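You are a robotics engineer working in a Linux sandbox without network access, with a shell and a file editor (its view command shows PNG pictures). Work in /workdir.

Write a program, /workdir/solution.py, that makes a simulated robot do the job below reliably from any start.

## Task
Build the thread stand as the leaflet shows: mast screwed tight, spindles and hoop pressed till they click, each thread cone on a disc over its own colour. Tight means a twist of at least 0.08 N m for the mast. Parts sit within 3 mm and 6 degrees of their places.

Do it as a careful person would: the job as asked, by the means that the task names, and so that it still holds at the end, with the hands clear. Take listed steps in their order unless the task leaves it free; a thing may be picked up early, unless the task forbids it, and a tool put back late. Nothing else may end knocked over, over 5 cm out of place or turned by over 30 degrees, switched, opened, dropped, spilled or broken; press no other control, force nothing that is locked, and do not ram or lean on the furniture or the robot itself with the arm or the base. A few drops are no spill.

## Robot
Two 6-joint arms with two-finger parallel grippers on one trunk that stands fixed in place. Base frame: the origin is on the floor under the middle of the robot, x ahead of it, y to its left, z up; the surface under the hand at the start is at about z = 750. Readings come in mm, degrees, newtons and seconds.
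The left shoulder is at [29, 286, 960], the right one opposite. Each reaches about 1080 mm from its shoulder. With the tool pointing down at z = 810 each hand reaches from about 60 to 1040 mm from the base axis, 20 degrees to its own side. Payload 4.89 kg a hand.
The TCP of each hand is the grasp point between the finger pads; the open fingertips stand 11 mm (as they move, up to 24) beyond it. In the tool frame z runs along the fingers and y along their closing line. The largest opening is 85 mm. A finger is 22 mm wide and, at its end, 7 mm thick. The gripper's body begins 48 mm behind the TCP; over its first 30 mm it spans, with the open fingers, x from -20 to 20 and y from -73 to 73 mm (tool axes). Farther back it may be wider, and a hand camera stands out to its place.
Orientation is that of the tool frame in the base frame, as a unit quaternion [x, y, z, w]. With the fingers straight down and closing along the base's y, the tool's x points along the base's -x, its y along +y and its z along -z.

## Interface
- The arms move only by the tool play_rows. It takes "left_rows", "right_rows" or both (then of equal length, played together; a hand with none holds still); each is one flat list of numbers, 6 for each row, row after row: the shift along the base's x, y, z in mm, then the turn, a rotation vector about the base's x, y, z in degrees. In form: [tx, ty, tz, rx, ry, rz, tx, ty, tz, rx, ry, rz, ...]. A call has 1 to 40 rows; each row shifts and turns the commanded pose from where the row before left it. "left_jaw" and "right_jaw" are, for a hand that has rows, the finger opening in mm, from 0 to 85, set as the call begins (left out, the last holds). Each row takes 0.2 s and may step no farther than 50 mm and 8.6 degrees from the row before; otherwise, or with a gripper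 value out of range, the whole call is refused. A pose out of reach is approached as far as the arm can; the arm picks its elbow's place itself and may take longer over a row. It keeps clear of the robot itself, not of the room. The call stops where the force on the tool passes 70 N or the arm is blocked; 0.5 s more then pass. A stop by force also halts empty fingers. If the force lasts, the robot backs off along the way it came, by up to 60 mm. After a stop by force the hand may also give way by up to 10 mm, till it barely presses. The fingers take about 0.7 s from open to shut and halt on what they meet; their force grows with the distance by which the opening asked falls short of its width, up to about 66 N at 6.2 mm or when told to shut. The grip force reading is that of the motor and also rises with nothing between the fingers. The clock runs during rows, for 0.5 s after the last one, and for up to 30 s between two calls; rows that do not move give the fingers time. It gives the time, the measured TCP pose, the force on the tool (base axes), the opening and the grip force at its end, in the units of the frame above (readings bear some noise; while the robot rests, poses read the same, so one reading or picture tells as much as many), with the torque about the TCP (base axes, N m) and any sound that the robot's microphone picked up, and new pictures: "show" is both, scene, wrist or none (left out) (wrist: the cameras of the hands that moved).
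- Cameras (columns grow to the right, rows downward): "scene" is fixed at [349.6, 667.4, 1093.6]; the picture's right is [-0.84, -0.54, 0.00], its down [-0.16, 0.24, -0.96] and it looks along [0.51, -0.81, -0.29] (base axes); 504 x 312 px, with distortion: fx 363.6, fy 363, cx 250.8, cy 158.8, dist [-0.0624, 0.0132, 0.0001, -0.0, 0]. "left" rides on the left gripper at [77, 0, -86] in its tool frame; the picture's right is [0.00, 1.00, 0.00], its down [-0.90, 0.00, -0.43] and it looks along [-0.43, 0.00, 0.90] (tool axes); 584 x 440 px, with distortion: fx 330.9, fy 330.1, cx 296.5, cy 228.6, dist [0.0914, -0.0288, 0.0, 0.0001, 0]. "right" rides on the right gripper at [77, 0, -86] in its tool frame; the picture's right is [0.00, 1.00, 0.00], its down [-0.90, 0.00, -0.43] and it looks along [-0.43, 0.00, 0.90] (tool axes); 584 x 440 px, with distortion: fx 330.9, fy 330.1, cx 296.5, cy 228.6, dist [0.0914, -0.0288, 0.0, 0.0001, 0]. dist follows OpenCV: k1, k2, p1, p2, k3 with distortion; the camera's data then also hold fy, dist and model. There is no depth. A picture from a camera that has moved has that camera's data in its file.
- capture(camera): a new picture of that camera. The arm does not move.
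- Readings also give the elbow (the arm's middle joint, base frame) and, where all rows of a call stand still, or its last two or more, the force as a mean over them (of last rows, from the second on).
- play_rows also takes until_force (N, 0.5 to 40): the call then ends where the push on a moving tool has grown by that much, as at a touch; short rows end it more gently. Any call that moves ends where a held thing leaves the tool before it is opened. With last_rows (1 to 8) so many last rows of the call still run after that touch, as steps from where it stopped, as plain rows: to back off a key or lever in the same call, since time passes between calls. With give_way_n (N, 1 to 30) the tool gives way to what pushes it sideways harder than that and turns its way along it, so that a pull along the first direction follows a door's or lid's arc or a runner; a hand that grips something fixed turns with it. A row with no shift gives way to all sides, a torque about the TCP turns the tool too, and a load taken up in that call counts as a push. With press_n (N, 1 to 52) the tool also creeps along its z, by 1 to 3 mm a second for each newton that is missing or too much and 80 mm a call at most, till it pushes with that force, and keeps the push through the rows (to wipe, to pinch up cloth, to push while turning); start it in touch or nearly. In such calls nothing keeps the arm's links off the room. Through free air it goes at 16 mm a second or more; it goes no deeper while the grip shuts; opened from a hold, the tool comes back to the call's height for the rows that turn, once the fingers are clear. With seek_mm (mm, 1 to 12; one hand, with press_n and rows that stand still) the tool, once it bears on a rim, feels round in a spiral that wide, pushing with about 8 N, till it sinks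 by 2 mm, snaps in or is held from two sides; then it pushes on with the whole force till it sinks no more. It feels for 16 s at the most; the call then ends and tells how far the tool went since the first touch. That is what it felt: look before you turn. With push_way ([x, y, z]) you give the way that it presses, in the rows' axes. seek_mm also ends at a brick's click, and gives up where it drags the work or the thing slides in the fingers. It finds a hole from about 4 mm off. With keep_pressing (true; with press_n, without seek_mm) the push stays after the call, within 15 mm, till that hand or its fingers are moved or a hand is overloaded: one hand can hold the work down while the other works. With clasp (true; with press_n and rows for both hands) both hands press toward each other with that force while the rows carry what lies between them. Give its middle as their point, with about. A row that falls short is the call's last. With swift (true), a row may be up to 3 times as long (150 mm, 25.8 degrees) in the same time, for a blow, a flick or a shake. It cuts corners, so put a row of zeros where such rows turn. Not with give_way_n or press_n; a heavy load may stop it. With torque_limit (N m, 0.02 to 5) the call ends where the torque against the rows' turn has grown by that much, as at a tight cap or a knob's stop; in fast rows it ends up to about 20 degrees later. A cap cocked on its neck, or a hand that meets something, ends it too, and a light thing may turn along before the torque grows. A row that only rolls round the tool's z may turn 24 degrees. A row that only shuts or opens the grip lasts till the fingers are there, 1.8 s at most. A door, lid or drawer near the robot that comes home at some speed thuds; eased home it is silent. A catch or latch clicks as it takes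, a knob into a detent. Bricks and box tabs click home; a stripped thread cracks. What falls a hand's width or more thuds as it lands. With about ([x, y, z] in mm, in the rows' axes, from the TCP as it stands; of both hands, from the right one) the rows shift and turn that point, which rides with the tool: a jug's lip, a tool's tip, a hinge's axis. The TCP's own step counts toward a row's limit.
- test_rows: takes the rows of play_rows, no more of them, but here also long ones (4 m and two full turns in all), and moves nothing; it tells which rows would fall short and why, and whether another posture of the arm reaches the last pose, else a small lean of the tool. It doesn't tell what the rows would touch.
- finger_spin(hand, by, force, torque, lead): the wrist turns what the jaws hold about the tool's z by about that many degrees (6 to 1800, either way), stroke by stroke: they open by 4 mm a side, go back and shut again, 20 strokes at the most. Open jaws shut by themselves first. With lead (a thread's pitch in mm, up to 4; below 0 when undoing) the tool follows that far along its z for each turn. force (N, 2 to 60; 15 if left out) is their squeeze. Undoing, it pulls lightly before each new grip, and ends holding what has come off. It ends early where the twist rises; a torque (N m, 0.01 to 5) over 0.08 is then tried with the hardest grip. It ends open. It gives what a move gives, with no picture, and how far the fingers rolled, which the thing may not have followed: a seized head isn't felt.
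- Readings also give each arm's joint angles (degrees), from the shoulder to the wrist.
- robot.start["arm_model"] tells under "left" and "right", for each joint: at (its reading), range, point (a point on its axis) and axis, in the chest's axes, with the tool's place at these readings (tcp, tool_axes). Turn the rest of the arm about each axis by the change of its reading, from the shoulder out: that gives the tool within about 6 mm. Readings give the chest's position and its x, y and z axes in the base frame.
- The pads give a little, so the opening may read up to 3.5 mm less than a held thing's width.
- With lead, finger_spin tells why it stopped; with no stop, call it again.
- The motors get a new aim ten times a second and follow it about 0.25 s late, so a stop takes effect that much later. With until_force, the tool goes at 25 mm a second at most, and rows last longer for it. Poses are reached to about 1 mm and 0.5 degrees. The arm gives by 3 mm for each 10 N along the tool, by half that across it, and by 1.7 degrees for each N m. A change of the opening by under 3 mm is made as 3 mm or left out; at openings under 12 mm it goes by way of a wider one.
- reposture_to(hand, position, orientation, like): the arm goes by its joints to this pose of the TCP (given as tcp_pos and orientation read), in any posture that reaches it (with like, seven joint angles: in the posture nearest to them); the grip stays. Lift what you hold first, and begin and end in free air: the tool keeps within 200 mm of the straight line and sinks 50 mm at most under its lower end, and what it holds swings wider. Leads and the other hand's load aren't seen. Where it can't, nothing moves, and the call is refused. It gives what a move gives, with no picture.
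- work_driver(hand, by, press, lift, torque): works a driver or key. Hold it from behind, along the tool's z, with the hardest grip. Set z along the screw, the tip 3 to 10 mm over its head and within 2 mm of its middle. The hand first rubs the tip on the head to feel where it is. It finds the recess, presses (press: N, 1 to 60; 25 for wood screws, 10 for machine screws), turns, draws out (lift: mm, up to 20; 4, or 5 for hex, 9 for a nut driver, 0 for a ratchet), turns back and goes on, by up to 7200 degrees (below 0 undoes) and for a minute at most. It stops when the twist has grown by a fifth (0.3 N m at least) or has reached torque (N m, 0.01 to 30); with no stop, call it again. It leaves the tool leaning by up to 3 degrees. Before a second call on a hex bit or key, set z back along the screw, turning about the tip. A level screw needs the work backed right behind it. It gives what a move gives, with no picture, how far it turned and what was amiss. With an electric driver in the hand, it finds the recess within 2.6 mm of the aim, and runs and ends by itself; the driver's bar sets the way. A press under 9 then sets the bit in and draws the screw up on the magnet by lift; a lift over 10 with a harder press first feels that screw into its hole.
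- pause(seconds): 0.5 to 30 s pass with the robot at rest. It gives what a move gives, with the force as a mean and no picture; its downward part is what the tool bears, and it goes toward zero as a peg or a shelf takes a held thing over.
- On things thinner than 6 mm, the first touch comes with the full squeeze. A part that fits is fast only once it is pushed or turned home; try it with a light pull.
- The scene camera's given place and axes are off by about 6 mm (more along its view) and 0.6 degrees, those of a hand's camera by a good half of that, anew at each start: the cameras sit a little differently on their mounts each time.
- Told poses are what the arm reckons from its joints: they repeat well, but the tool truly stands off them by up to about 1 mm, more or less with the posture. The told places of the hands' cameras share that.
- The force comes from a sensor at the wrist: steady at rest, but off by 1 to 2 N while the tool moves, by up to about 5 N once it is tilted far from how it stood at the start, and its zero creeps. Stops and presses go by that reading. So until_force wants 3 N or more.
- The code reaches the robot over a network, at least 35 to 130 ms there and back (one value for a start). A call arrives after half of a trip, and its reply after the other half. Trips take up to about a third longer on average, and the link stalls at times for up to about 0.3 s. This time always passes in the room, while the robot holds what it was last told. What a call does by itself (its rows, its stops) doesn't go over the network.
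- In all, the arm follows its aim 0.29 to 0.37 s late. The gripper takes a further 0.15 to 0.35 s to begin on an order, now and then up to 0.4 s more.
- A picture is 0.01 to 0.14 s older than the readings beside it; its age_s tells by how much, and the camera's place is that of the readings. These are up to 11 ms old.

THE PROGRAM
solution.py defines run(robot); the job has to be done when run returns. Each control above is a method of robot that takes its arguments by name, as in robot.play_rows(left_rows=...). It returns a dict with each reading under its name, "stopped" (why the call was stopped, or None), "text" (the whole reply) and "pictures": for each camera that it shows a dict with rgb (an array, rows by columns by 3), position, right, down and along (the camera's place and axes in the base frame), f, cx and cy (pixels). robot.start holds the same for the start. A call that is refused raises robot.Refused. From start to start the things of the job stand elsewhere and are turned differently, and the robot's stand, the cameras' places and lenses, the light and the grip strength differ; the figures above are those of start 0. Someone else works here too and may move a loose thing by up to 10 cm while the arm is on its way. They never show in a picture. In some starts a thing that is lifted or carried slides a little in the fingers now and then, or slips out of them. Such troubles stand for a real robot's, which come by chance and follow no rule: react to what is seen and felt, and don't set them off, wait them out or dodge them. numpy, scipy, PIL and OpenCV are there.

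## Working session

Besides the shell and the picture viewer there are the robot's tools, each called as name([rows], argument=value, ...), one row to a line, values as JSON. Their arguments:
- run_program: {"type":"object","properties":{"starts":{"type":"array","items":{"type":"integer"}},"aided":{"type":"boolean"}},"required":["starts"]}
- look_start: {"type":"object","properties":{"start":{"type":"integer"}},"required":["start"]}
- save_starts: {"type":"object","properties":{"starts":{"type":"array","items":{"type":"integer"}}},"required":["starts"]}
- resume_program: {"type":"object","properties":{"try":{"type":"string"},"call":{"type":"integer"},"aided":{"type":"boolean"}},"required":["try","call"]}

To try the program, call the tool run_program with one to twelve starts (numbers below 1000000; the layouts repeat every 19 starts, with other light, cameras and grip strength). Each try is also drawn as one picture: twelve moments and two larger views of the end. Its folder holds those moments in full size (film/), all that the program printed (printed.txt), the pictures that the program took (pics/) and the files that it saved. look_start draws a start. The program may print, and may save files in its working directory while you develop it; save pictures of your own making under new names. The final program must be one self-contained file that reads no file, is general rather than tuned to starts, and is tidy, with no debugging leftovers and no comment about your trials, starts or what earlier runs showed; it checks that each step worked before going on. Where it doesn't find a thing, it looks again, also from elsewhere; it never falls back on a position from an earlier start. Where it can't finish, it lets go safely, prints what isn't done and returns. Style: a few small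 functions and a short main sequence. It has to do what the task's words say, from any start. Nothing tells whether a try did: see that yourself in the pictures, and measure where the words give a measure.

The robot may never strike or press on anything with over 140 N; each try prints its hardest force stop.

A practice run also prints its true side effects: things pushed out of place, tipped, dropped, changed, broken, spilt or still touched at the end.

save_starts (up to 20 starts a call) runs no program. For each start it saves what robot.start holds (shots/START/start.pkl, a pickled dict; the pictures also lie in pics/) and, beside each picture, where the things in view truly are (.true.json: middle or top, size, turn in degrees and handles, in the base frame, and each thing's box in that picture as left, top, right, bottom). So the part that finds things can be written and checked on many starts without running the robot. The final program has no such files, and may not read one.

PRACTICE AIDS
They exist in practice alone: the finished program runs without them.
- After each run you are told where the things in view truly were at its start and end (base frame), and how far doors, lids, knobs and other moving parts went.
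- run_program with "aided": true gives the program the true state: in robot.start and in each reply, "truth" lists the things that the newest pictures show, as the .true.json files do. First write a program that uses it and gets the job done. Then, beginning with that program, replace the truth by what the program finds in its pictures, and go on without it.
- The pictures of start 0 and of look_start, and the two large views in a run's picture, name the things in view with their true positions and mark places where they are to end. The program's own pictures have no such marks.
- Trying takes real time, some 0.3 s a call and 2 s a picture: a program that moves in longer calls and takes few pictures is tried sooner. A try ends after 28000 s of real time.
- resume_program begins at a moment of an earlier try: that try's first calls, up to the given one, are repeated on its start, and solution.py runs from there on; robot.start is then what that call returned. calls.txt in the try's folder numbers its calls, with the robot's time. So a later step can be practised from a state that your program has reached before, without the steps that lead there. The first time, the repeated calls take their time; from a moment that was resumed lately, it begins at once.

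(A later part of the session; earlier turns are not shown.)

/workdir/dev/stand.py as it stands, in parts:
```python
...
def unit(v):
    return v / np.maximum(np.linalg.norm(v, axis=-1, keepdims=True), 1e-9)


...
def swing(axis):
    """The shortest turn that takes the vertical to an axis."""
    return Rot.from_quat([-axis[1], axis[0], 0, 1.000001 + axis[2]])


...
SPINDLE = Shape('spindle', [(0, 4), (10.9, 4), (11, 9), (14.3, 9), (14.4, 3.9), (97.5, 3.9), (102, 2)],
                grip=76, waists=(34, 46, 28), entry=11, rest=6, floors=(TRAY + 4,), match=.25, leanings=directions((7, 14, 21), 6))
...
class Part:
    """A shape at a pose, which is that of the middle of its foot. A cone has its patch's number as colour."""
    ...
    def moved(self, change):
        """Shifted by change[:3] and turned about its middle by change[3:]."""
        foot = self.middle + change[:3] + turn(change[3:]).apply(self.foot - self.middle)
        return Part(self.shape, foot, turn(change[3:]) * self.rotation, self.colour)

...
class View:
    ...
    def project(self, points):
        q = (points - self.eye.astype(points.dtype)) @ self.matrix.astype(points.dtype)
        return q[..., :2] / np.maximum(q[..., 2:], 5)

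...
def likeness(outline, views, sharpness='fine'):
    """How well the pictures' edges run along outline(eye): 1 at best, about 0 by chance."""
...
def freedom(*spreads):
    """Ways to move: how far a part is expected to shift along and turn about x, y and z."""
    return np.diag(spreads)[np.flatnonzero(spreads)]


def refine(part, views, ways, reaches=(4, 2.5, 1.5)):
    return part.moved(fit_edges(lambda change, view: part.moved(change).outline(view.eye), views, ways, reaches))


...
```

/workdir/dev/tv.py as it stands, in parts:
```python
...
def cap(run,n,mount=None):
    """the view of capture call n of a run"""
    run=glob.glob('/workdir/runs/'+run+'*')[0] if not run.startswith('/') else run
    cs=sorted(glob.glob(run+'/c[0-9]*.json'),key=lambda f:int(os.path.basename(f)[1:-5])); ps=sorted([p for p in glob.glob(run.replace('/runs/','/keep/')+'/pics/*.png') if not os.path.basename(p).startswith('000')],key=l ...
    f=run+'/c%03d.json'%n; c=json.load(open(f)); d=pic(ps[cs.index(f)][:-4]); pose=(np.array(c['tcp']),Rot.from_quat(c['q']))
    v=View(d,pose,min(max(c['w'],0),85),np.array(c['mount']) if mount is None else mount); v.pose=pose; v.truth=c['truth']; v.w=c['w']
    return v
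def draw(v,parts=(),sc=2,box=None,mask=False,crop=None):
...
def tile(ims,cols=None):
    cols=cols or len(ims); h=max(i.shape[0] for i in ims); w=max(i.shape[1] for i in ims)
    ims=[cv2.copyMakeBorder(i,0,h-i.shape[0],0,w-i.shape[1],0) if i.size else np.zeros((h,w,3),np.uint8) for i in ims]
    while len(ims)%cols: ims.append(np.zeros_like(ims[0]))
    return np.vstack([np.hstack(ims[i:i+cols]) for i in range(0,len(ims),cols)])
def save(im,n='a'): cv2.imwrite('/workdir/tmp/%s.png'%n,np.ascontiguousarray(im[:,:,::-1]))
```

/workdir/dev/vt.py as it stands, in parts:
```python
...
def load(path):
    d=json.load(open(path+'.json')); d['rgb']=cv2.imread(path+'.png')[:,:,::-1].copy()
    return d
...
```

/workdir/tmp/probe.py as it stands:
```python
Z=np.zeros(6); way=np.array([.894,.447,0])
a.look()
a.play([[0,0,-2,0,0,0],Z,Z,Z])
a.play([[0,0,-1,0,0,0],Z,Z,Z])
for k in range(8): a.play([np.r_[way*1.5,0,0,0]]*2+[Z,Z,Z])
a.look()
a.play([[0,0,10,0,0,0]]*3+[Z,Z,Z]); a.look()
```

```bash
cd /workdir; ls keep | tail -12; ls keep/037_* | head -30; cat tmp/g.py; cat dev/tv.py; cat dev/harness.py
```

```text
036_start177
036_start178
037_start180
037_start181
037_start182
037_start183
037_start184
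037_start185
037_start186
037_start187
037_start188
037_start189
keep/037_start180:
pics

keep/037_start181:
pics

keep/037_start182:
pics

keep/037_start183:
pics

keep/037_start184:
pics

keep/037_start185:
pics

keep/037_start186:
pics

keep/037_start187:
pics

keep/037_start188:
pics

keep/037_start189:
pics
import sys; sys.path.insert(0,'/workdir/dev')
from tv import *
run=sys.argv[1]; c=int(sys.argv[2]); save(tile([draw(cap(run,int(n)),sc=1) for n in sys.argv[3:]],c))
import sys; sys.path.insert(0,'/workdir/dev')
import json, glob, time, os, numpy as np, cv2
import stand as S
from stand import *
np.set_printoptions(precision=2,suppress=True,linewidth=170)
def pic(path):
    d=json.load(open(path+'.json')); d['rgb']=cv2.imread(path+'.png')[:,:,::-1].copy()
    for k in ('position','right','down','along'): d[k]=np.array(d[k])
    return d
def cap(run,n,mount=None):
    """the view of capture call n of a run"""
    run=glob.glob('/workdir/runs/'+run+'*')[0] if not run.startswith('/') else run
    cs=sorted(glob.glob(run+'/c[0-9]*.json'),key=lambda f:int(os.path.basename(f)[1:-5])); ps=sorted([p for p in glob.glob(run.replace('/runs/','/keep/')+'/pics/*.png') if not os.path.basename(p).startswith('000')],key=lambda f:int(os.path.basename(f).split('_')[0]))
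    f=run+'/c%03d.json'%n; c=json.load(open(f)); d=pic(ps[cs.index(f)][:-4]); pose=(np.array(c['tcp']),Rot.from_quat(c['q']))
    v=View(d,pose,min(max(c['w'],0),85),np.array(c['mount']) if mount is None else mount); v.pose=pose; v.truth=c['truth']; v.w=c['w']
    return v
def draw(v,parts=(),sc=2,box=None,mask=False,crop=None):
    im=np.clip(v.image*1.25,0,255)
    if mask: im[v.free<.5]=im[v.free<.5]*.7+[70,0,0]
    im=cv2.resize(im.astype(np.uint8),None,fx=sc,fy=sc,interpolation=cv2.INTER_CUBIC); U=[]
    for p in parts:
        P,T,s=p.outline(v.eye) if hasattr(p,'outline') else p
        uv=(v.project(P[s])+.5)*sc-.5; U.append(uv)
        for q in uv:
            if np.abs(q).max()<1e4: cv2.circle(im,(int(round(q[0]*8)),int(round(q[1]*8))),8,(0,255,255),-1,cv2.LINE_AA,3)
    if crop: x0,y0,x1,y1=[int(c*sc) for c in crop]; return im[y0:y1,x0:x1]
    if box and U:
        uv=np.vstack(U); lo=np.maximum(uv.min(0)-box,0).astype(int); hi=np.maximum(uv.max(0)+box,lo+2).astype(int); im=im[lo[1]:hi[1],lo[0]:hi[0]]
    return im
def tile(ims,cols=None):
    cols=cols or len(ims); h=max(i.shape[0] for i in ims); w=max(i.shape[1] for i in ims)
    ims=[cv2.copyMakeBorder(i,0,h-i.shape[0],0,w-i.shape[1],0) if i.size else np.zeros((h,w,3),np.uint8) for i in ims]
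    while len(ims)%cols: ims.append(np.zeros_like(ims[0]))
    return np.vstack([np.hstack(ims[i:i+cols]) for i in range(0,len(ims),cols)])
def save(im,n='a'): cv2.imwrite('/workdir/tmp/%s.png'%n,np.ascontiguousarray(im[:,:,::-1]))
"""dev only: runs stand.py with a log of calls and of what the functions found"""
import sys, time, traceback, pickle, json, numpy as np
import stand as S
np.set_printoptions(precision=1,suppress=True,linewidth=200,floatmode='fixed')
LOG=open('log.txt','w'); STATE={'truth':[],'n':0,'t':0}
def say(*a): print(*a,file=LOG,flush=True)
def P(p):
    if p is None: return 'None'
    e=''
    T=[t for t in STATE['truth'] if p.shape.name in t['name'].split()[-1]]
    if T:
        c=p.middle if p.shape is not S.BASE else p.foot+[0,0,18]
        d=min((c-t['centre'] for t in T),key=np.linalg.norm); e=' err%s'%d
    return '%s%s%s l%.0f h%.0f%s'%(p.shape.name,'' if p.colour is None else p.colour,p.foot,S.lean(p.axis),S.heading_of(p.rotation*S.pointing(0)),e)
def sections(p,vs): return [round(float(S.scores(p.shape,p.foot[None],p.axis[None],vs,k,'fine')[0]),2) for k in p.shape.ends]+([round(float(S.ridge_scores(p.shape,[p.middle],[p.axis],.7*p.shape.height,vs)[0]),2)] if p.shape in S.RODS else [])
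CONF=json.load(open('/workdir/dev/conf.json'))
class Bot:
    def play_rows(s,**kw):
        """dev only: lets the load fall on purpose in the middle of a carry"""
        h='left' if 'left_rows' in kw else 'right'; arm=[a for a in STATE['work'].arms if a.side==h][0]; rows=kw[h+'_rows']; play=s.__getattr__('play_rows')
        if arm.load and sys._getframe(5).f_code.co_name=='travel' and sys._getframe(7).f_code.co_name=='hover' and len(rows)>36 and not STATE.get('handed'):
            name=arm.load.shape.name; s.count[name]=s.count.get(name,0)+1
            if s.count[name] in s.drops.get(name,()):
                k=int(s.rng.integers(1,len(rows)//6-1))
                if s.rng.uniform()<CONF.get('late',0):
                    R=np.reshape(rows,(-1,6))[:,:3]; d=np.hypot(*(arm.pose[0]+np.cumsum(R,0)-STATE['work'].base.foot)[:,:2].T); ks=np.flatnonzero((d<85)&(np.hypot(*R[:,:2].T)>1))
                    if len(ks): k=max(int(s.rng.choice(ks)),1)
                say('INJECT',name,k,len(rows)//6)
                play(**{h+'_rows':rows[:6*k]}); play(**{h+'_rows':rows[6*k:6*k+6]+[0.]*12,h+'_jaw':arm.load.shape.width+10})
                r=play(**{h+'_rows':[0.]*30,h+'_jaw':max(arm.load.shape.width-10,0)}); return {**r,'stopped':'the held thing left the tool'}
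        return play(**kw)
    def __init__(s,r):
        s.rng=np.random.default_rng(int(sum(r.start['right_tcp_pos'])*10+sum(r.start['chest position'])*100)+CONF.get('seed',0)); s.count={}
        s.drops={k:[int(x) for x in s.rng.choice(np.arange(1,v[1]+1),v[0],replace=False)] for k,v in CONF.get('drop',{}).items()}; s.r=r; s.start=r.start; s.Refused=r.Refused; STATE['truth']=r.start.get('truth',[]); STATE['last']=r.start
    def __getattr__(s,name):
        def call(**kw):
            r=out=getattr(s.r,name)(**kw); STATE['n']+=1
            if name=='capture': r={**STATE['last'],**r,'text':''}
            STATE['t']=r['clock']; STATE['last']=r
            if r['clock']>CONF.get('limit',3000): raise RuntimeError('cut off')
            if r.get('truth'): STATE['truth']=r['truth']
            h=kw.get('hand') or kw.get('camera') or ('left' if 'left_rows' in kw else 'right')
            if h=='scene': return r
            opts={k.split('_',1)[1] if k.startswith(h) else k:(len(v)//6 if k.endswith('rows') else round(v,1) if isinstance(v,float) else v) for k,v in kw.items() if k not in('hand','camera','about','push_way')}
            lines=[l[:260] for l in r['text'].split('\n') if l and not l.startswith(('left_','right_','chest','clock','truth','pictures','left joints','right joints')) and 'joints allow' not in l and 'stops so far' not in l]
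            R=S.Rot.from_quat(r[h+'_orientation'])
            if name!='capture': say('  #%d t%.0f %s %s'%(STATE['n'],r['clock'],h[0],name[:4]),' '.join('%s=%s'%x for x in opts.items()),np.array(r[h+'_tcp_pos']),'h%.0f l%.0f'%(S.heading_of(R),S.lean(-R.apply(S.UP))),'F',np.array(r[h+'_ft_force']),'Mz',r[h+'_moment'][2],'w',r[h+'_grip_width'],r[h+'_finger_force'],lines or '')
            if name=='capture':
                say('  #%d picture'%STATE['n']); json.dump({'tcp':r[h+'_tcp_pos'],'q':r[h+'_orientation'],'w':r[h+'_grip_width'],'truth':r.get('truth',[]),'mount':[a.mount.tolist() for a in STATE['work'].arms if a.side==h][0]},open('c%03d.json'%STATE['n'],'w'))
            return out
        return call
def spy(name,show):
    f=getattr(S,name,None)
    if f is None: return
    def g(*a,**k):
        t=time.process_time(); out=f(*a,**k); t=time.process_time()-t
        try: say(name,show(out,*a),'(%.1fs)'%t if t>.5 else '')
        except Exception as e: say(name,'?',repr(e))
        return out
    setattr(S,name,g)
def run(robot,main=None):
    W=S.Work.__init__
    def init(s,r): W(s,r); STATE['work']=s
    S.Work.__init__=init
    L=lambda p,vs:' m%.2f'%S.likeness(p.outline,vs)
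    spy('calibrate',lambda o,b,m,vs,d:P(o[0])+' '+str(np.round(o[1],2).tolist())+''.join(L(o[0],[v]) for v in vs))
    admit=S.Work.admit
    def admit_(w,parts,vs,col):
        n=len(w.loose); admit(w,parts,vs,col)
        for p in w.loose[n:]: say('found',P(p)+L(p,vs)+(str(sections(p,vs)) if p.shape.height>100 else ''))
    S.Work.admit=admit_
    spy('find_parts',lambda o,w,a,sh,vs,c:'%s missing %d at %s round %d'%(sh.name,w.missing(sh),c[:2],w.rounds))
    spy('lying_rods',lambda o,sh,vs,c:' | '.join(P(p) for p in o))
    spy('settle_rod',lambda o,r,vs:P(o)+L(o,vs)+str(sections(o,vs))+' axis%s'%np.round(o.axis,2).tolist())
    spy('plan',lambda o,w,p,g:P(p)+' -> '+('None' if o is None else o[0].side+' held '+str(o[1].foot)+' t%.0f'%(180-S.lean(o[1].axis))+' side'*o[2]))
    spy('recheck',lambda o,p,v,r:P(o)+' d%s'%(o.foot-p.foot)[:2]+L(o,[v]))
    spy('fit_load',lambda o,l,vs:'n%d gain %.2f d%s sw%.1f '%(len(vs),o[1],o[0].foot-l.foot,(o[0].rotation*l.rotation.inv()).as_rotvec(degrees=True)[1])+str(sections(o[0],vs))+' '+P(o[0].carried(vs[-1].pose)))
    spy('check_base',lambda o,w,a,v,b:str(o)+' '+P(w.base)+L(w.base,[v]))
    spy('hover',lambda o,*a:'rest %s'%o[0])
    spy('is_real',lambda o,p,vs:'%s'%o if 0 else 1/0) if 0 else None
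    spy('slide_out',lambda o,*a:'none')
    take=S.take
    def take_(w,a,p,h): STATE['handed']=S.lean(p.axis)>5 or not any(np.hypot(*(p.foot[:2]-w.layout).T).min()<25 for _ in [0]); return take(w,a,p,h)
    S.take=take_
    spy('thread_bites',lambda o,*a:o)
    spy('is_caught',lambda o,*a:o)
    seats=S.seats; S.seats=lambda w:[x for x in seats(w) if x.shape.name in CONF.get('shapes',[x.shape.name])]
    spy('lower',lambda o,*a:o)
    spy('is_on',lambda o,*a:o)
    seen=S.is_seen
    def is_seen(p,vs,*a):
        o=seen(p,vs,*a); who=sys._getframe(1).f_code.co_name; up=sys._getframe(2).f_code.co_name
        if who=='shows' or (not o and who in('recheck','check_base','<genexpr>') and up!='detect'): say('is_seen',o,P(p),L(p,vs),sections(p,vs))
        if who=='shows' and p.shape in(S.DISC,S.CONE):
            w=STATE['work']; E=[x.carried(w.base.pose) for x in seats(w) if x.shape is p.shape and not any(np.linalg.norm(x.foot-m.foot)<1 for m in w.mounted)]
            say('EMPTY',p.shape.name,len(vs),'true %.2f'%S.likeness(p.outline,vs),' '.join('%.2f'%S.likeness(S.refine(x,vs,S.freedom(1,1,1,1,1,0)).outline,vs) for x in E))
        return o
    S.is_seen=is_seen
    put=S.put_on; puts={}
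    def put_on(w,arm,seat):
        n=seat.shape.name; puts[n]=puts.get(n,0)+1; rng=arm.robot.rng
        if n not in STATE.setdefault('ring',{}): c=CONF.get('ring',{}).get(n,[0,1]); STATE['ring'][n]=rng.choice(np.arange(1,c[1]+1),c[0],replace=False)
        if puts[n] in STATE['ring'][n]:
            say('INJECT ring',n); goal=S.resting(w,seat); side=rng.choice([-1,1]); d=S.spin(side*rng.uniform(15,30)).apply(goal.foot-w.base.foot)*[1,1,0]
            goal=S.Part(seat.shape,w.base.foot+d*.62+(32 if n=='spindle' else 125)*S.UP)
            c,pose=S.best_placing(w,arm,arm.load,goal,w.cloud())
            if c<np.inf:
                w.go(arm,S.raised(pose,40)); arm.feel(pose); wd=arm.load.shape.width; arm.load=None
                if n=='spindle': arm.play([np.r_[0,0,0,S.unit(d)*4*side]]*2+[np.zeros(6)]*2)
                arm.jaw(wd+22); raise S.Trouble('injected')
        return put(w,arm,seat)
    S.put_on=put_on
    ison=S.is_on
    def is_on(w,arm,seat):
        o=ison(w,arm,seat)
        if CONF.get('wide') and o and arm.robot.rng.uniform()<CONF['wide']:
            vs=w.views(arm,w.base.foot+40*S.UP,S.WIDE); f=lambda x:'%.2f'%S.likeness(S.refine(x.carried(w.base.pose),vs,S.freedom(1,1,1,1,1,0)).outline,vs)
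            say('EMPTY',seat.shape.name,3,'true',f(seat),*[f(x) for x in seats(w) if x.shape is seat.shape and not any(np.linalg.norm(x.foot-m.foot)<1 for m in w.mounted)])
        return o
    S.is_on=is_on
    def loud(*a):
        say('PRINT',*a); print('t%.0f'%STATE['t'],*a)
    S.print=loud
    t=time.time()
    try: (main or globals().get(CONF.get('main','')) or S.run)(Bot(robot))
    except Exception: say(traceback.format_exc()); print(traceback.format_exc()[-300:])
    say('END real %.0f cpu %.0f sim %.0f'%(time.time()-t,time.process_time(),STATE['t']))

def dataset(robot):
    """drops rods on purpose round the base and takes pictures of them"""
    work=S.Work(robot); rng=robot.rng; S.prepare(work); seats=S.seats(work); notes=[]
    def drop(seat):
        arm=S.fetch(work,seat); pose=S.best_placing(work,arm,arm.load,S.resting(work,seat),work.cloud())[1]
        t=rng.uniform(.25,.95); a=arm.pose; b=S.raised(pose,seat.shape.entry-seat.shape.rest+20); p=a[0]*(1-t)+b[0]*t; p[2]=max(a[0][2],b[0][2])+rng.uniform(0,25)
        if np.hypot(*(p-work.base.foot)[:2])<60 and work.mounted: p[2]+=100
        work.go(arm,(p,a[1])); w=arm.load.shape.width; arm.load=None
        arm.play([[*(S.unit(b[0]-a[0])*[15,15,0]),0,0,0]]*3,w+14); arm.move(S.raised(arm.pose,90)); return p
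    def record(kind,centre):
        arm=work.nearest_arm(centre); n=STATE['n']; work.views(arm,centre); notes.append({'kind':kind,'centre':list(map(float,centre)),'from':n,'to':STATE['n'],'base':[*map(float,work.base.foot),float(S.heading_of(work.base.rotation*S.pointing(0)))]})
    def close(kind,m):
        arm=work.nearest_arm(m); n=STATE['n']
        for h,p in ((-70,30),(0,45),(0,8),(70,30)): work.view(arm,m,h,p,270)
        notes.append({'kind':kind,'centre':list(map(float,m)),'from':n,'to':STATE['n']})
    with_mast=rng.uniform()<.6
    if with_mast: S.insist(work,S.mount,seats[0])
    else:
        p=drop(seats[0]); record('mast',p*[1,1,0]+[0,0,750])
        for r in S.lying_rods(S.MAST,work.views(work.busy,p*[1,1,0]+[0,0,750]),p*[1,1,0]+[0,0,750])[:1]: close('mastclose',r.middle)
    for k in rng.choice(6,3,replace=False):
        try: p=drop(seats[1+k]); record('far',p*[1,1,0]+[0,0,750])
        except S.Trouble as e: say('PRINT',e); S.free_hands(work)
    record('far',work.base.foot+[-60,-110,0]); record('far',work.base.foot+[-100,0,0])
    for t in [t for t in STATE['truth'] if t['name']=='spindle' and t['tilt']>20]: close('close',np.array(t['centre'])+rng.normal(0,5,3))
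    json.dump(notes,open('notes.json','w'))

def resumed(robot):
    """goes on from a half built stand"""
    st=pickle.load(open('/workdir/shots/0/start.pkl','rb')); robot.start={'arm_model':st['arm_model'],**robot.start}
    work=S.Work(robot); right,left=work.arms
    for a in work.arms:
        if a.pose[0][2]<1040: a.jaw(a.opening+16); a.move(S.raised(a.pose,1040-a.pose[0][2]))
    S.measure_base(work,right,False); S.measure_base(work,left,False)
    seats=S.seats(work); views=work.views(right,work.base.foot+40*S.UP,S.WIDE)
    m=[S.likeness(s.carried(work.base.pose).outline,views) for s in seats]; say('SEATS',np.round(m,2).tolist())
    work.mounted=[s for s,x in zip(seats,m) if x>min(m)]
    S.search(work,[S.DISC,S.CONE],work.base.foot+[-60,235,0]); S.search(work,[S.HOOP],work.base.foot+[-60,-225,0]); work.layout=work.cloud()[:,:2]
    S.search(work,[S.MAST,S.SPINDLE],work.base.foot)
    for s in seats:
        if s not in work.mounted and not S.insist(work,S.mount,s): break
    S.insist(work,S.withdraw)

def probe(robot):
    st=pickle.load(open('/workdir/shots/0/start.pkl','rb')); robot.start={'arm_model':st['arm_model'],**robot.start}
    work=S.Work(robot); a=work.arms[0]; exec(open('/workdir/tmp/probe.py').read(),{**vars(S),'a':a,'work':work,'say':say,'robot':robot})
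```

```bash
cd /workdir; for s in 183 187 188; do echo == $s; grep -nE "INJECT|PRINT|find_parts|lying_rods|settle_rod|found|picture" runs/037_start$s/log.txt | awk '/INJECT/{f=1} f' | cut -c1-260 | head -34; done
```

```text
== 183
181:INJECT spindle 2 11
185:PRINT Trouble: the spindle slipped out of the fingers.
190:  #133 picture
194:  #136 picture
196:  #138 picture
198:  #140 picture
199:find_parts spindle missing 1 at [700.8 -48.0] round 0 (7.7s)
200:lying_rods spindle[699.8 164.0 753.9] l90 h0 err[130.8  88.0 -63.1] | spindle[595.6 156.3 770.8] l100 h0 err[ 25.5  85.6 -55.0] | spindle[863.8 -24.4 773.4] l65 h0 err[244.8 180.5 -18.0] | spindle[ 875.8 -154.0  753.9] l90 h0 err[210.8  97.0 -59.1] | spind
202:  #142 picture
204:  #144 picture
206:  #146 picture
208:  #148 picture
210:  #150 picture
212:  #152 picture
213:settle_rod spindle[822.1 160.1 759.1] l90 h-0 err[151.2  85.1 -58.3] m0.25[0.08, -0.46, 0.05] axis[-1.0, 0.02, -0.01] (7.7s)
215:  #154 picture
217:  #156 picture
219:  #158 picture
221:  #160 picture
223:  #162 picture
225:  #164 picture
226:settle_rod spindle[717.6 162.4 759.3] l91 h0 err[ 46.6  87.8 -58.9] m0.19[-0.25, -0.52, 0.15] axis[-1.0, 0.03, -0.02] (7.9s)
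228:  #166 picture
230:  #168 picture
232:  #170 picture
234:  #172 picture
236:  #174 picture
238:  #176 picture
239:settle_rod spindle[857.2 -24.1 773.3] l71 h-0 err[284.6 -91.4 -27.0] m0.22[0.4, 0.04, 0.05] axis[0.93, 0.17, 0.33] (10.6s)
241:  #178 picture
243:  #180 picture
245:  #182 picture
247:  #184 picture
249:  #186 picture
== 187
244:INJECT spindle 8 25
248:PRINT Trouble: the spindle slipped out of the fingers.
253:  #178 picture
257:  #181 picture
259:  #183 picture
261:  #185 picture
262:found spindle[ 806.1 -252.3  762.0] l0 h-0 err[1.1 0.7 0.0] m0.43[0.44, 0.36, 0.4]
263:found spindle[ 861.3 -251.8  762.0] l0 h0 err[56.3  1.2  0.0] m0.40[0.46, 0.21, 0.43]
264:find_parts spindle missing 1 at [ 831.5 -119.6] round 0 (6.6s)
265:lying_rods spindle[ 951.5 -161.6  768.8] l100 h0 err[138.7 141.0 -53.1] | spindle[1056.3 -172.8  760.4] l85 h0 err[246.0 130.8 -48.1] | spindle[ 761.3 -301.2  756.5] l85 h0 err[-77.7 -10.5 -52.1] | spindle[1046.5 -123.4  769.3] l95 h0 err[244.1 180.3 -48.1
267:  #187 picture
269:  #189 picture
271:  #191 picture
273:  #193 picture
275:  #195 picture
277:  #197 picture
278:settle_rod spindle[933.0 -65.3 763.8] l91 h-0 err[145.2 139.7 -50.1] m0.29[0.07, -0.05, -0.2] axis[0.34, -0.94, -0.02] (8.0s)
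280:  #199 picture
282:  #201 picture
284:  #203 picture
286:  #205 picture
288:  #207 picture
290:  #209 picture
291:settle_rod spindle[1057.7  -32.0  765.7] l90 h0 err[254.7 170.0 -47.3] m0.27[-0.25, -0.28, -0.17] axis[0.04, -1.0, 0.0] (8.8s)
293:  #211 picture
295:  #213 picture
297:  #215 picture
299:  #217 picture
301:  #219 picture
303:  #221 picture
304:settle_rod spindle[ 673.4 -217.3  769.3] l97 h-0 err[-93.6   2.2 -49.9] m0.17[0.02, -0.11, 0.23] axis[0.74, -0.66, -0.12] (8.4s)
306:  #223 picture
308:  #225 picture
310:  #227 picture
== 188
207:INJECT spindle 2 12
211:PRINT Trouble: the spindle slipped out of the fingers.
215:  #149 picture
218:  #151 picture
220:  #153 picture
222:  #155 picture
223:found spindle[ 771.3 -289.6  762.0] l0 h-0 err[54.3 52.4  0.0] m0.39[0.49, 0.17, 0.28]
224:find_parts spindle missing 1 at [ 728.2 -188.5] round 0 (6.8s)
225:lying_rods spindle[ 763.9 -200.7  753.9] l90 h0 err[ 4.6  8.0 -3.1] | spindle[ 753.1 -196.8  804.5] l115 h0 err[-6.8  6.6 26.0] | spindle[ 925.2 -159.2  768.8] l100 h0 err[146.1  56.4   2.9] | spindle[ 552.5 -373.3  758.7] l75 h0 err[-116.9  -18.5  -41.1] 
227:  #157 picture
229:  #159 picture
231:  #161 picture
233:  #163 picture
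235:  #165 picture
237:  #167 picture
238:settle_rod spindle[ 765.2 -210.7  763.2] l95 h0 err[ 4.4 -1.2  1.3] m0.35[0.09, -0.0, -0.01] axis[0.51, 0.85, -0.1] (7.3s)
240:  #169 picture
242:  #171 picture
244:  #173 picture
246:  #175 picture
248:  #177 picture
250:  #179 picture
251:settle_rod spindle[ 825.0 -110.9  758.1] l86 h-0 err[10.6 12.2  5.0] m0.31[-0.01, 0.1, 0.19] axis[-0.54, -0.84, 0.08] (8.5s)
253:  #181 picture
255:  #183 picture
257:  #185 picture
259:  #187 picture
261:  #189 picture
263:  #191 picture
264:settle_rod spindle[946.9  -1.0 760.6] l90 h0 err[159.0 114.0   3.4] m0.27[-0.16, -0.19, -0.27] axis[-0.02, -1.0, -0.0] (8.3s)
266:  #193 picture
268:  #195 picture
270:  #197 picture
272:  #199 picture
```

```bash
cd /workdir; dev/py tmp/g.py 037_start183 2 133 136 138 140; cp tmp/a.png tmp/b.png; dev/py tmp/g.py 037_start187 2 178 181 183 185; cp tmp/a.png tmp/c.png;  dev/py tmp/g.py 037_start188 3 151 153 155 157 163 167
```

```text
(no output)
```

View /workdir/tmp/b.png

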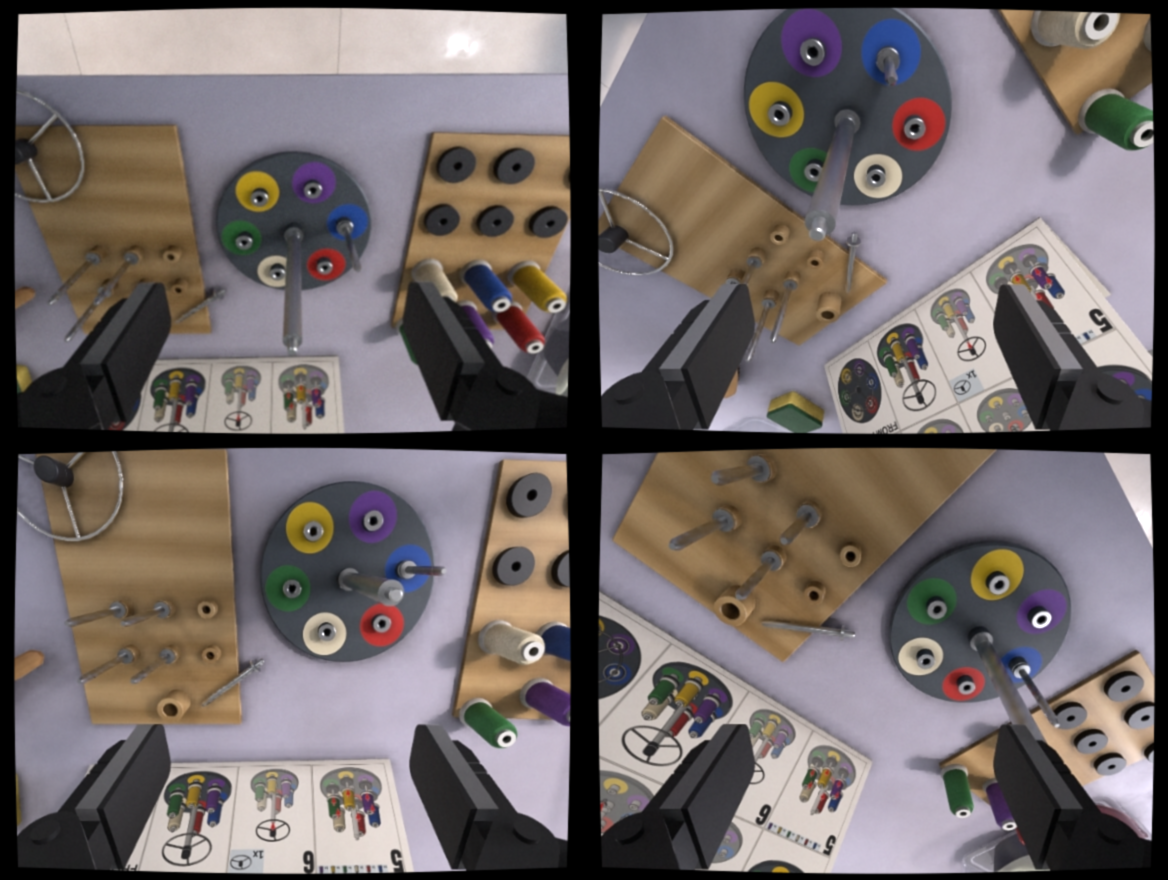

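View /workdir/tmp/c.png

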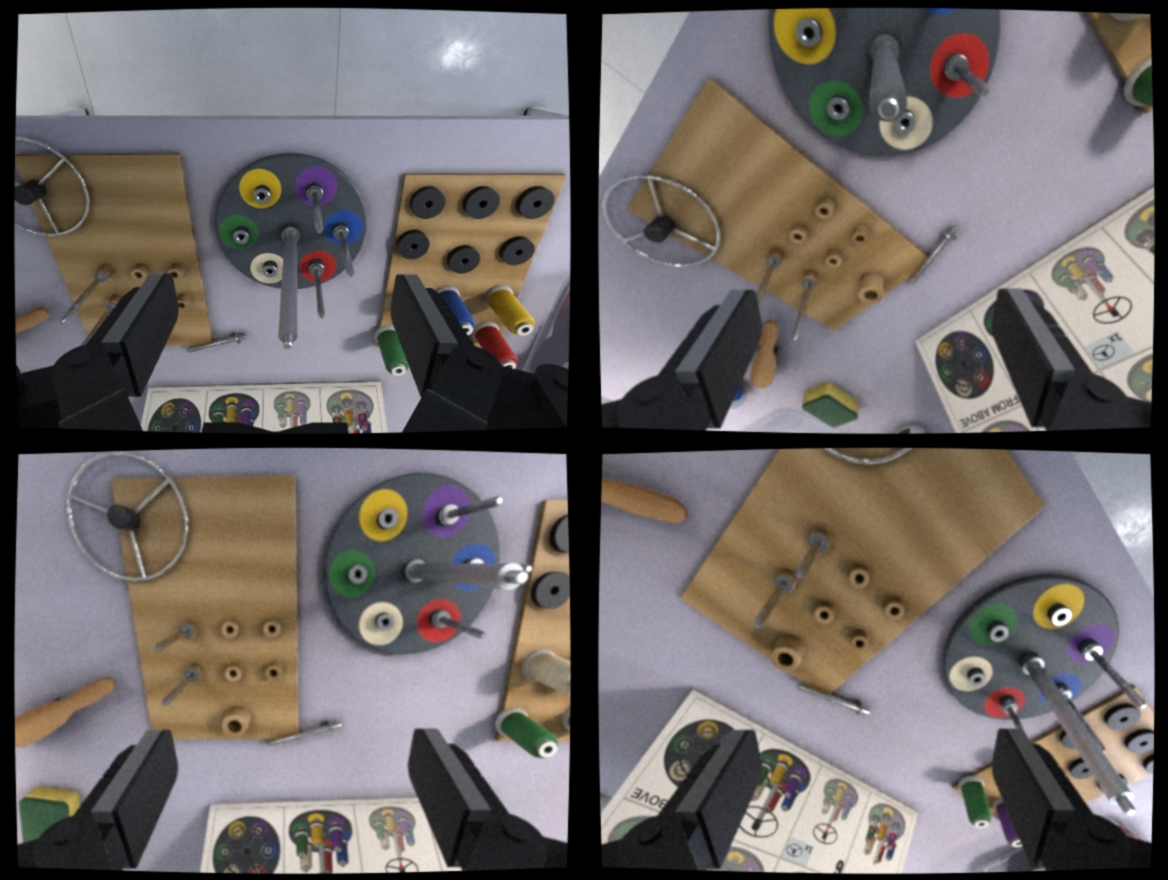

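View /workdir/tmp/a.png

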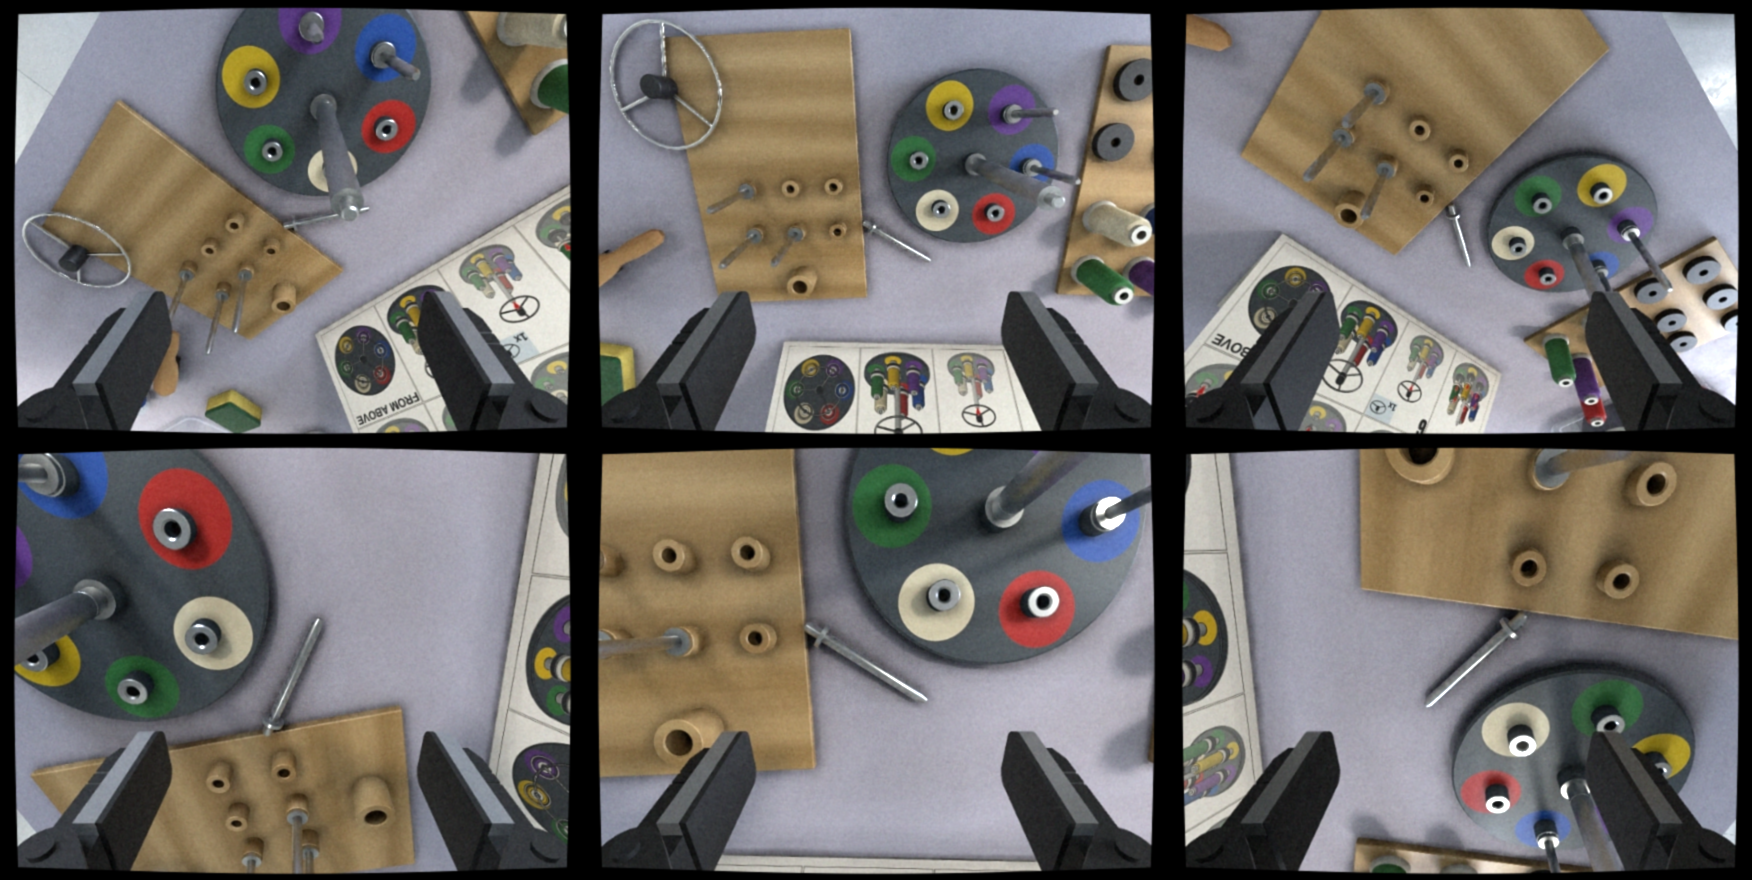

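```bash
cd /workdir; ls -la dev tmp | awk '{print $5,$8,$9}' | column -c 200; ls keep | cut -c1-3 | uniq -c | tr '\n' ' '; nproc; free -g | head -2; ls runs/*/notes.json | head -30
```

```text
     10 021       6 022      10 023       2 024       1 025       1 026       1 027       1 028       1 030       1 031       1 032       1 033       1 034       6 035       8 036      10 037 2
               total        used        free      shared  buff/cache   available
Mem:               3           0           1           0           1           3
runs/021_start76/notes.json
runs/021_start78/notes.json
runs/021_start82/notes.json
runs/021_start84/notes.json
runs/021_start86/notes.json
runs/021_start88/notes.json
runs/021_start90/notes.json
runs/021_start92/notes.jsonbash: column: command not found
```

```bash
cd /workdir; ls dev tmp | tr '\n' ' '; grep -l notes.json dev/*.py tmp/*.py; for f in $(grep -l notes.json dev/t*.py | tail -2); do echo "--- $f"; cat $f; done; python3 -c "
import json;c=json.load(open('runs/037_start188/c157.json'));print(json.dumps(c['truth'])[:1500])"
```

```text
dev: __pycache__ arm0.py build.sh conf.json e1.py e2.py e3.py e4.py e5.py e6.py ed.py fit0.py harness.py keep lg m1.py m2.py m3.py m4.py m5.py m6.py m7.py m8.py m9.py mock.py p1.py p2.py p3.py p4.py py r1.py r2.py r3.py r4.py r5.py r6.py r7.py r8.py sheet.py stand.py stub.py t1.py t2.py t3.py tr tv.py u1.py u2.py u3.py v vt.py  tmp: 1 2 3 a.png a0.txt a1.txt a21.png a26.png all_left_0.png all_left_1.png all_right_0.png all_right_1.png all_scene_0.png all_scene_1.png b.png b0.png b1.png c.png cands0.pkl cands1.pkl e.py e4_017_start58.pkl e4_017_start67.pkl g.py m.txt m0_-1_0 m1.txt m10_-1_0 m11_1_2 m11_3_1 m2_-1_0 m2_15_2 m2_9_0 m3_-1_0 m3_3_1 m3_4_1 m7_-1_0 m7_3_0 m8_-1_0 m8_3_0 mock.txt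 mounts.pkl o0.txt o1 o1.txt o2 p1.txt p4a.txt probe.py q.py r70.txt r71.txt r_cone.pkl s.py s0.png s1.py s2.py s3.py s4.py t.py t2.py t30.txt x.py dev/harness.py
dev/r5.py
[{"name": "thread stand base", "centre": [686.0, -80.0, 768.0], "size": [200.0, 200.0, 36.0], "yaw": -94.0, "tilt": 0, "foot_top_z": [750.0, 786.0]}, {"name": "cone disc", "centre": [602.0, 224.0, 763.0], "size": [42.0, 42.0, 10.0], "yaw": -91.0, "tilt": 0, "foot_top_z": [758.0, 768.0]}, {"name": "purple thread cone", "centre": [827.0, 151.0, 792.0], "size": [42.0, 40.0, 69.0], "yaw": -91.0, "tilt": 0, "foot_top_z": [758.0, 827.0]}, {"name": "cone disc", "centre": [600.0, 156.0, 763.0], "size": [42.0, 42.0, 10.0], "yaw": -91.0, "tilt": 0, "foot_top_z": [758.0, 768.0]}, {"name": "yellow thread cone", "centre": [757.0, 220.0, 792.0], "size": [42.0, 40.0, 69.0], "yaw": -91.0, "tilt": 0, "foot_top_z": [758.0, 827.0]}, {"name": "cone disc", "centre": [599.0, 88.0, 763.0], "size": [42.0, 42.0, 10.0], "yaw": -91.0, "tilt": 0, "foot_top_z": [758.0, 768.0]}, {"name": "green thread cone", "centre": [826.0, 83.0, 792.0], "size": [42.0, 40.0, 69.0], "yaw": -91.0, "tilt": 0, "foot_top_z": [758.0, 827.0]}, {"name": "cone disc", "centre": [683.0, 215.0, 763.0], "size": [42.0, 42.0, 10.0], "yaw": 3.0, "tilt": 0, "foot_top_z": [758.0, 768.0]}, {"name": "cream thread cone", "centre": [754.0, 85.0, 792.0], "size": [42.0, 40.0, 69.0], "yaw": -91.0, "tilt": 0, "foot_top_z": [758.0, 827.0]}, {"name": "cone disc", "centre": [672.0, 155.0, 763.0], "size": [42.0, 42.0, 10.0], "yaw": -91.0, "tilt": 0, "foot_top_z": [758.0, 768.0]}, {"name": "red thread cone", "centre": [858.0, 217.0, 792.0], "size": [
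```

```bash
cd /workdir; cat dev/r5.py; echo ------; cat dev/r8.py | head -60; cat dev/py; cat tmp/s4.py
```

```text
"""scores the lying-rod finder on the dataset"""
from tv import *
from harness import sections
def notes(pat='021*'):
    for f in sorted(glob.glob('/workdir/runs/%s/notes.json'%pat)):
        run=f.split('/')[-2]
        for n in json.load(open(f)):
            n['N']=[k for k in range(n['from']+1,n['to']+1) if os.path.exists('/workdir/runs/%s/c%03d.json'%(run,k))]; yield run,n
def true_rods(V):
    T={}
    for v in V:
        for t in v.truth:
            if t['name']=='spindle': T[tuple(t['centre'])]=t
    return list(T.values())
if __name__=='__main__':
  for run,n in [x for x in notes() if x[1]['kind']==sys.argv[1]][int(sys.argv[2])::2]:
    V=[cap(run,k) for k in n['N']]; c=np.array(n['centre']); T=true_rods(V); out=''
    if n['kind']=='far':
        R=lying_rods(SPINDLE,V,c); sc=[rod_scores(SPINDLE,p.middle[None],p.axis[None],71,V)[0] for p in R]; hit=set()
        for t in T:
            if t['tilt']>20 and np.hypot(*(t['centre']-c)[:2])<210:
                k=[i for i,p in enumerate(R) if np.linalg.norm(p.middle-t['centre'])<38]; hit|=set(k)
                out+=' [d%d %s]'%(np.hypot(*(t['centre']-c)[:2]),'#%d %.2f e%d'%(k[0],sc[k[0]],np.linalg.norm(R[k[0]].middle-t['centre'])) if k else 'MISS %s'%t['centre'])
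        out+=' other'+''.join(' %.2f'%s for i,s in enumerate(sc) if i not in hit)
    print(run[9:],n['N'][0],out,flush=True)
------
"""lying mast on the dataset"""
from r5 import *
o=[]
for run,F,c,N in (('021_start84',None,None,None),('021_start80',(96,98,100),[701,62,750],(102,104,106,108)),('021_start80',(120,122,124),[837,-24,750],(126,128,130,132)),('021_start80',(154,156,158),[836,-53,750],(160,162,164,166))):
    if F is None:
        n,m=[n for r,n in notes() if r==run and n['kind'][:4]=='mast']; F,c,N=n['N'],n['centre'],m['N']
    R=lying_rods(MAST,[cap(run,k) for k in F],np.array(c)); V=[cap(run,k) for k in N]; p=settle_rod(R[0],V)
    print(run[9:],len(R),R[0].middle,'close',p.foot,p.axis.round(2).tolist(),'m%.2f'%(likeness(p.outline,V)),sections(p,V),scores(MAST,p.foot[None],p.axis[None],V,MAST.tip,'fine')[0].round(2),flush=True)
    o+=[draw(v,[p],1.3,box=25) for v in V[::3]]
save(tile(o,4))
#!/bin/sh
export OMP_NUM_THREADS=1
PYTHONPATH=$PYTHONPATH:/workdir/dev exec python3 "$@"
import glob,json,re,sys
for r in sys.argv[1:]:
    d='/workdir/runs/'+r; L=open(d+'/log.txt').read().split('\n')
    for i,l in enumerate(L):
        if 'PRINT' in l and 'slipped' in l:
            k=max(j for j in range(i) if L[j].startswith('  #')); n=int(L[k].split()[0][1:]); seen=None
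            for f in sorted(glob.glob(d+'/c[0-9]*.json'),key=lambda f:int(f.split('/c')[-1][:-5])):
                m=int(f.split('/c')[-1][:-5])
                if n<m<n+200 and not seen:
                    T=[t for t in json.load(open(f))['truth'] if t['name'] in('spindle','mast') and t['tilt']>3]
                    if T: seen=(m,[(t['centre'],t['tilt'],t['yaw']) for t in T])
            print(r,'inj' if any('INJECT' in x for x in L[i-5:i]) else 'NAT',n,re.search(r'\[.*?\] h\S+',L[k])[0],seen)
```

```bash
cd /workdir; cat > tmp/t.py <<'E'
import sys; sys.path.insert(0,'/workdir/dev')
from tv import *
V=[cap('037_start188',k) for k in (157,159,161,163,165,167)]
p=Part(SPINDLE,[765.2,-210.7,763.2],swing(unit(np.array([.51,.85,-.1]))))
q=p.moved(np.r_[-4.4,1.2,-1.3,0,0,0])
print(likeness(p.outline,V),likeness(q.outline,V)); r=refine(q,V,freedom(2,2,2,3,3,3),(2.5,1.5)); print(r.foot,r.axis,likeness(r.outline,V))
def cut(v,parts):
    c=v.project(p.middle); x,y=int(c[0]),int(c[1]); return draw(v,parts,2.2,crop=(x-72,y-72,x+72,y+72))
save(tile([cut(v,[]) for v in V]+[cut(v,[p]) for v in V]+[cut(v,[q]) for v in V],6))
E
dev/py tmp/t.py
```

```text
0.34253278883984206 0.2244213326083336
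[ 761.16 -208.66  760.73] [ 0.51  0.85 -0.11] 0.29595191943952404
```

View /workdir/tmp/a.png

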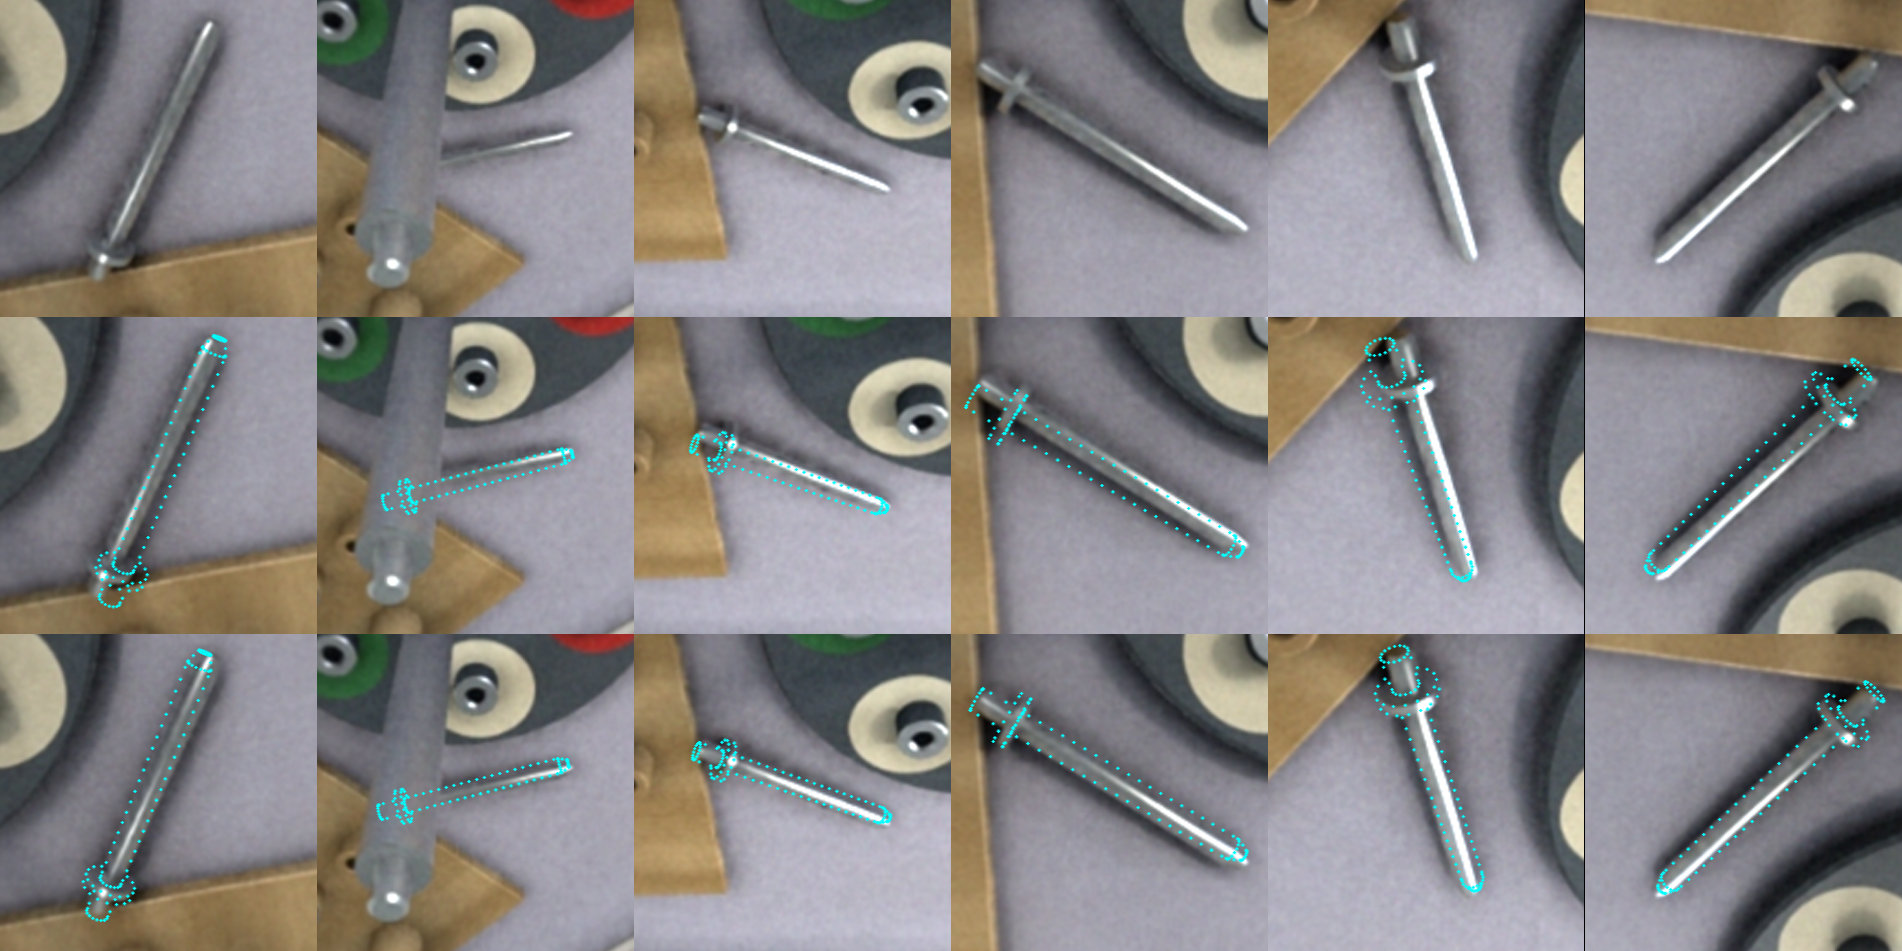

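```bash
cd /workdir; cat > tmp/t.py <<'E'
import sys; sys.path.insert(0,'/workdir/dev')
from tv import *
o=[]
for run,ks,m in (('037_start188',(157,163,165,153),[787,-166,757]),('037_start183',(136,138,140),None),('037_start187',(181,183,185),None)):
  for i,k in enumerate(ks):
    v=cap(run,k)
    c=v.project(np.array(m,float)) if m else {136:(268,262),138:(235,245),140:(225,190),181:(352,255),183:(305,293),185:(252,258)}[k]
    x,y=int(c[0]),int(c[1]); im=v.image[y-60:y+60,x-60:x+60]; L=np.log(im+8)
    a=L[...,1]-(L[...,0]+L[...,2])/2; b=L[...,0]-L[...,2]
    g=lambda z,s:np.dstack([np.clip(128+(z-np.median(z))*s,0,255)]*3).astype(np.uint8)
    o.append(cv2.resize(np.vstack([np.clip(im*1.25,0,255).astype(np.uint8),g(a,900),g(b,300)]),None,fx=1.5,fy=1.5))
save(tile(o,10))
E
dev/py tmp/t.py
```

```text
(no output)
```

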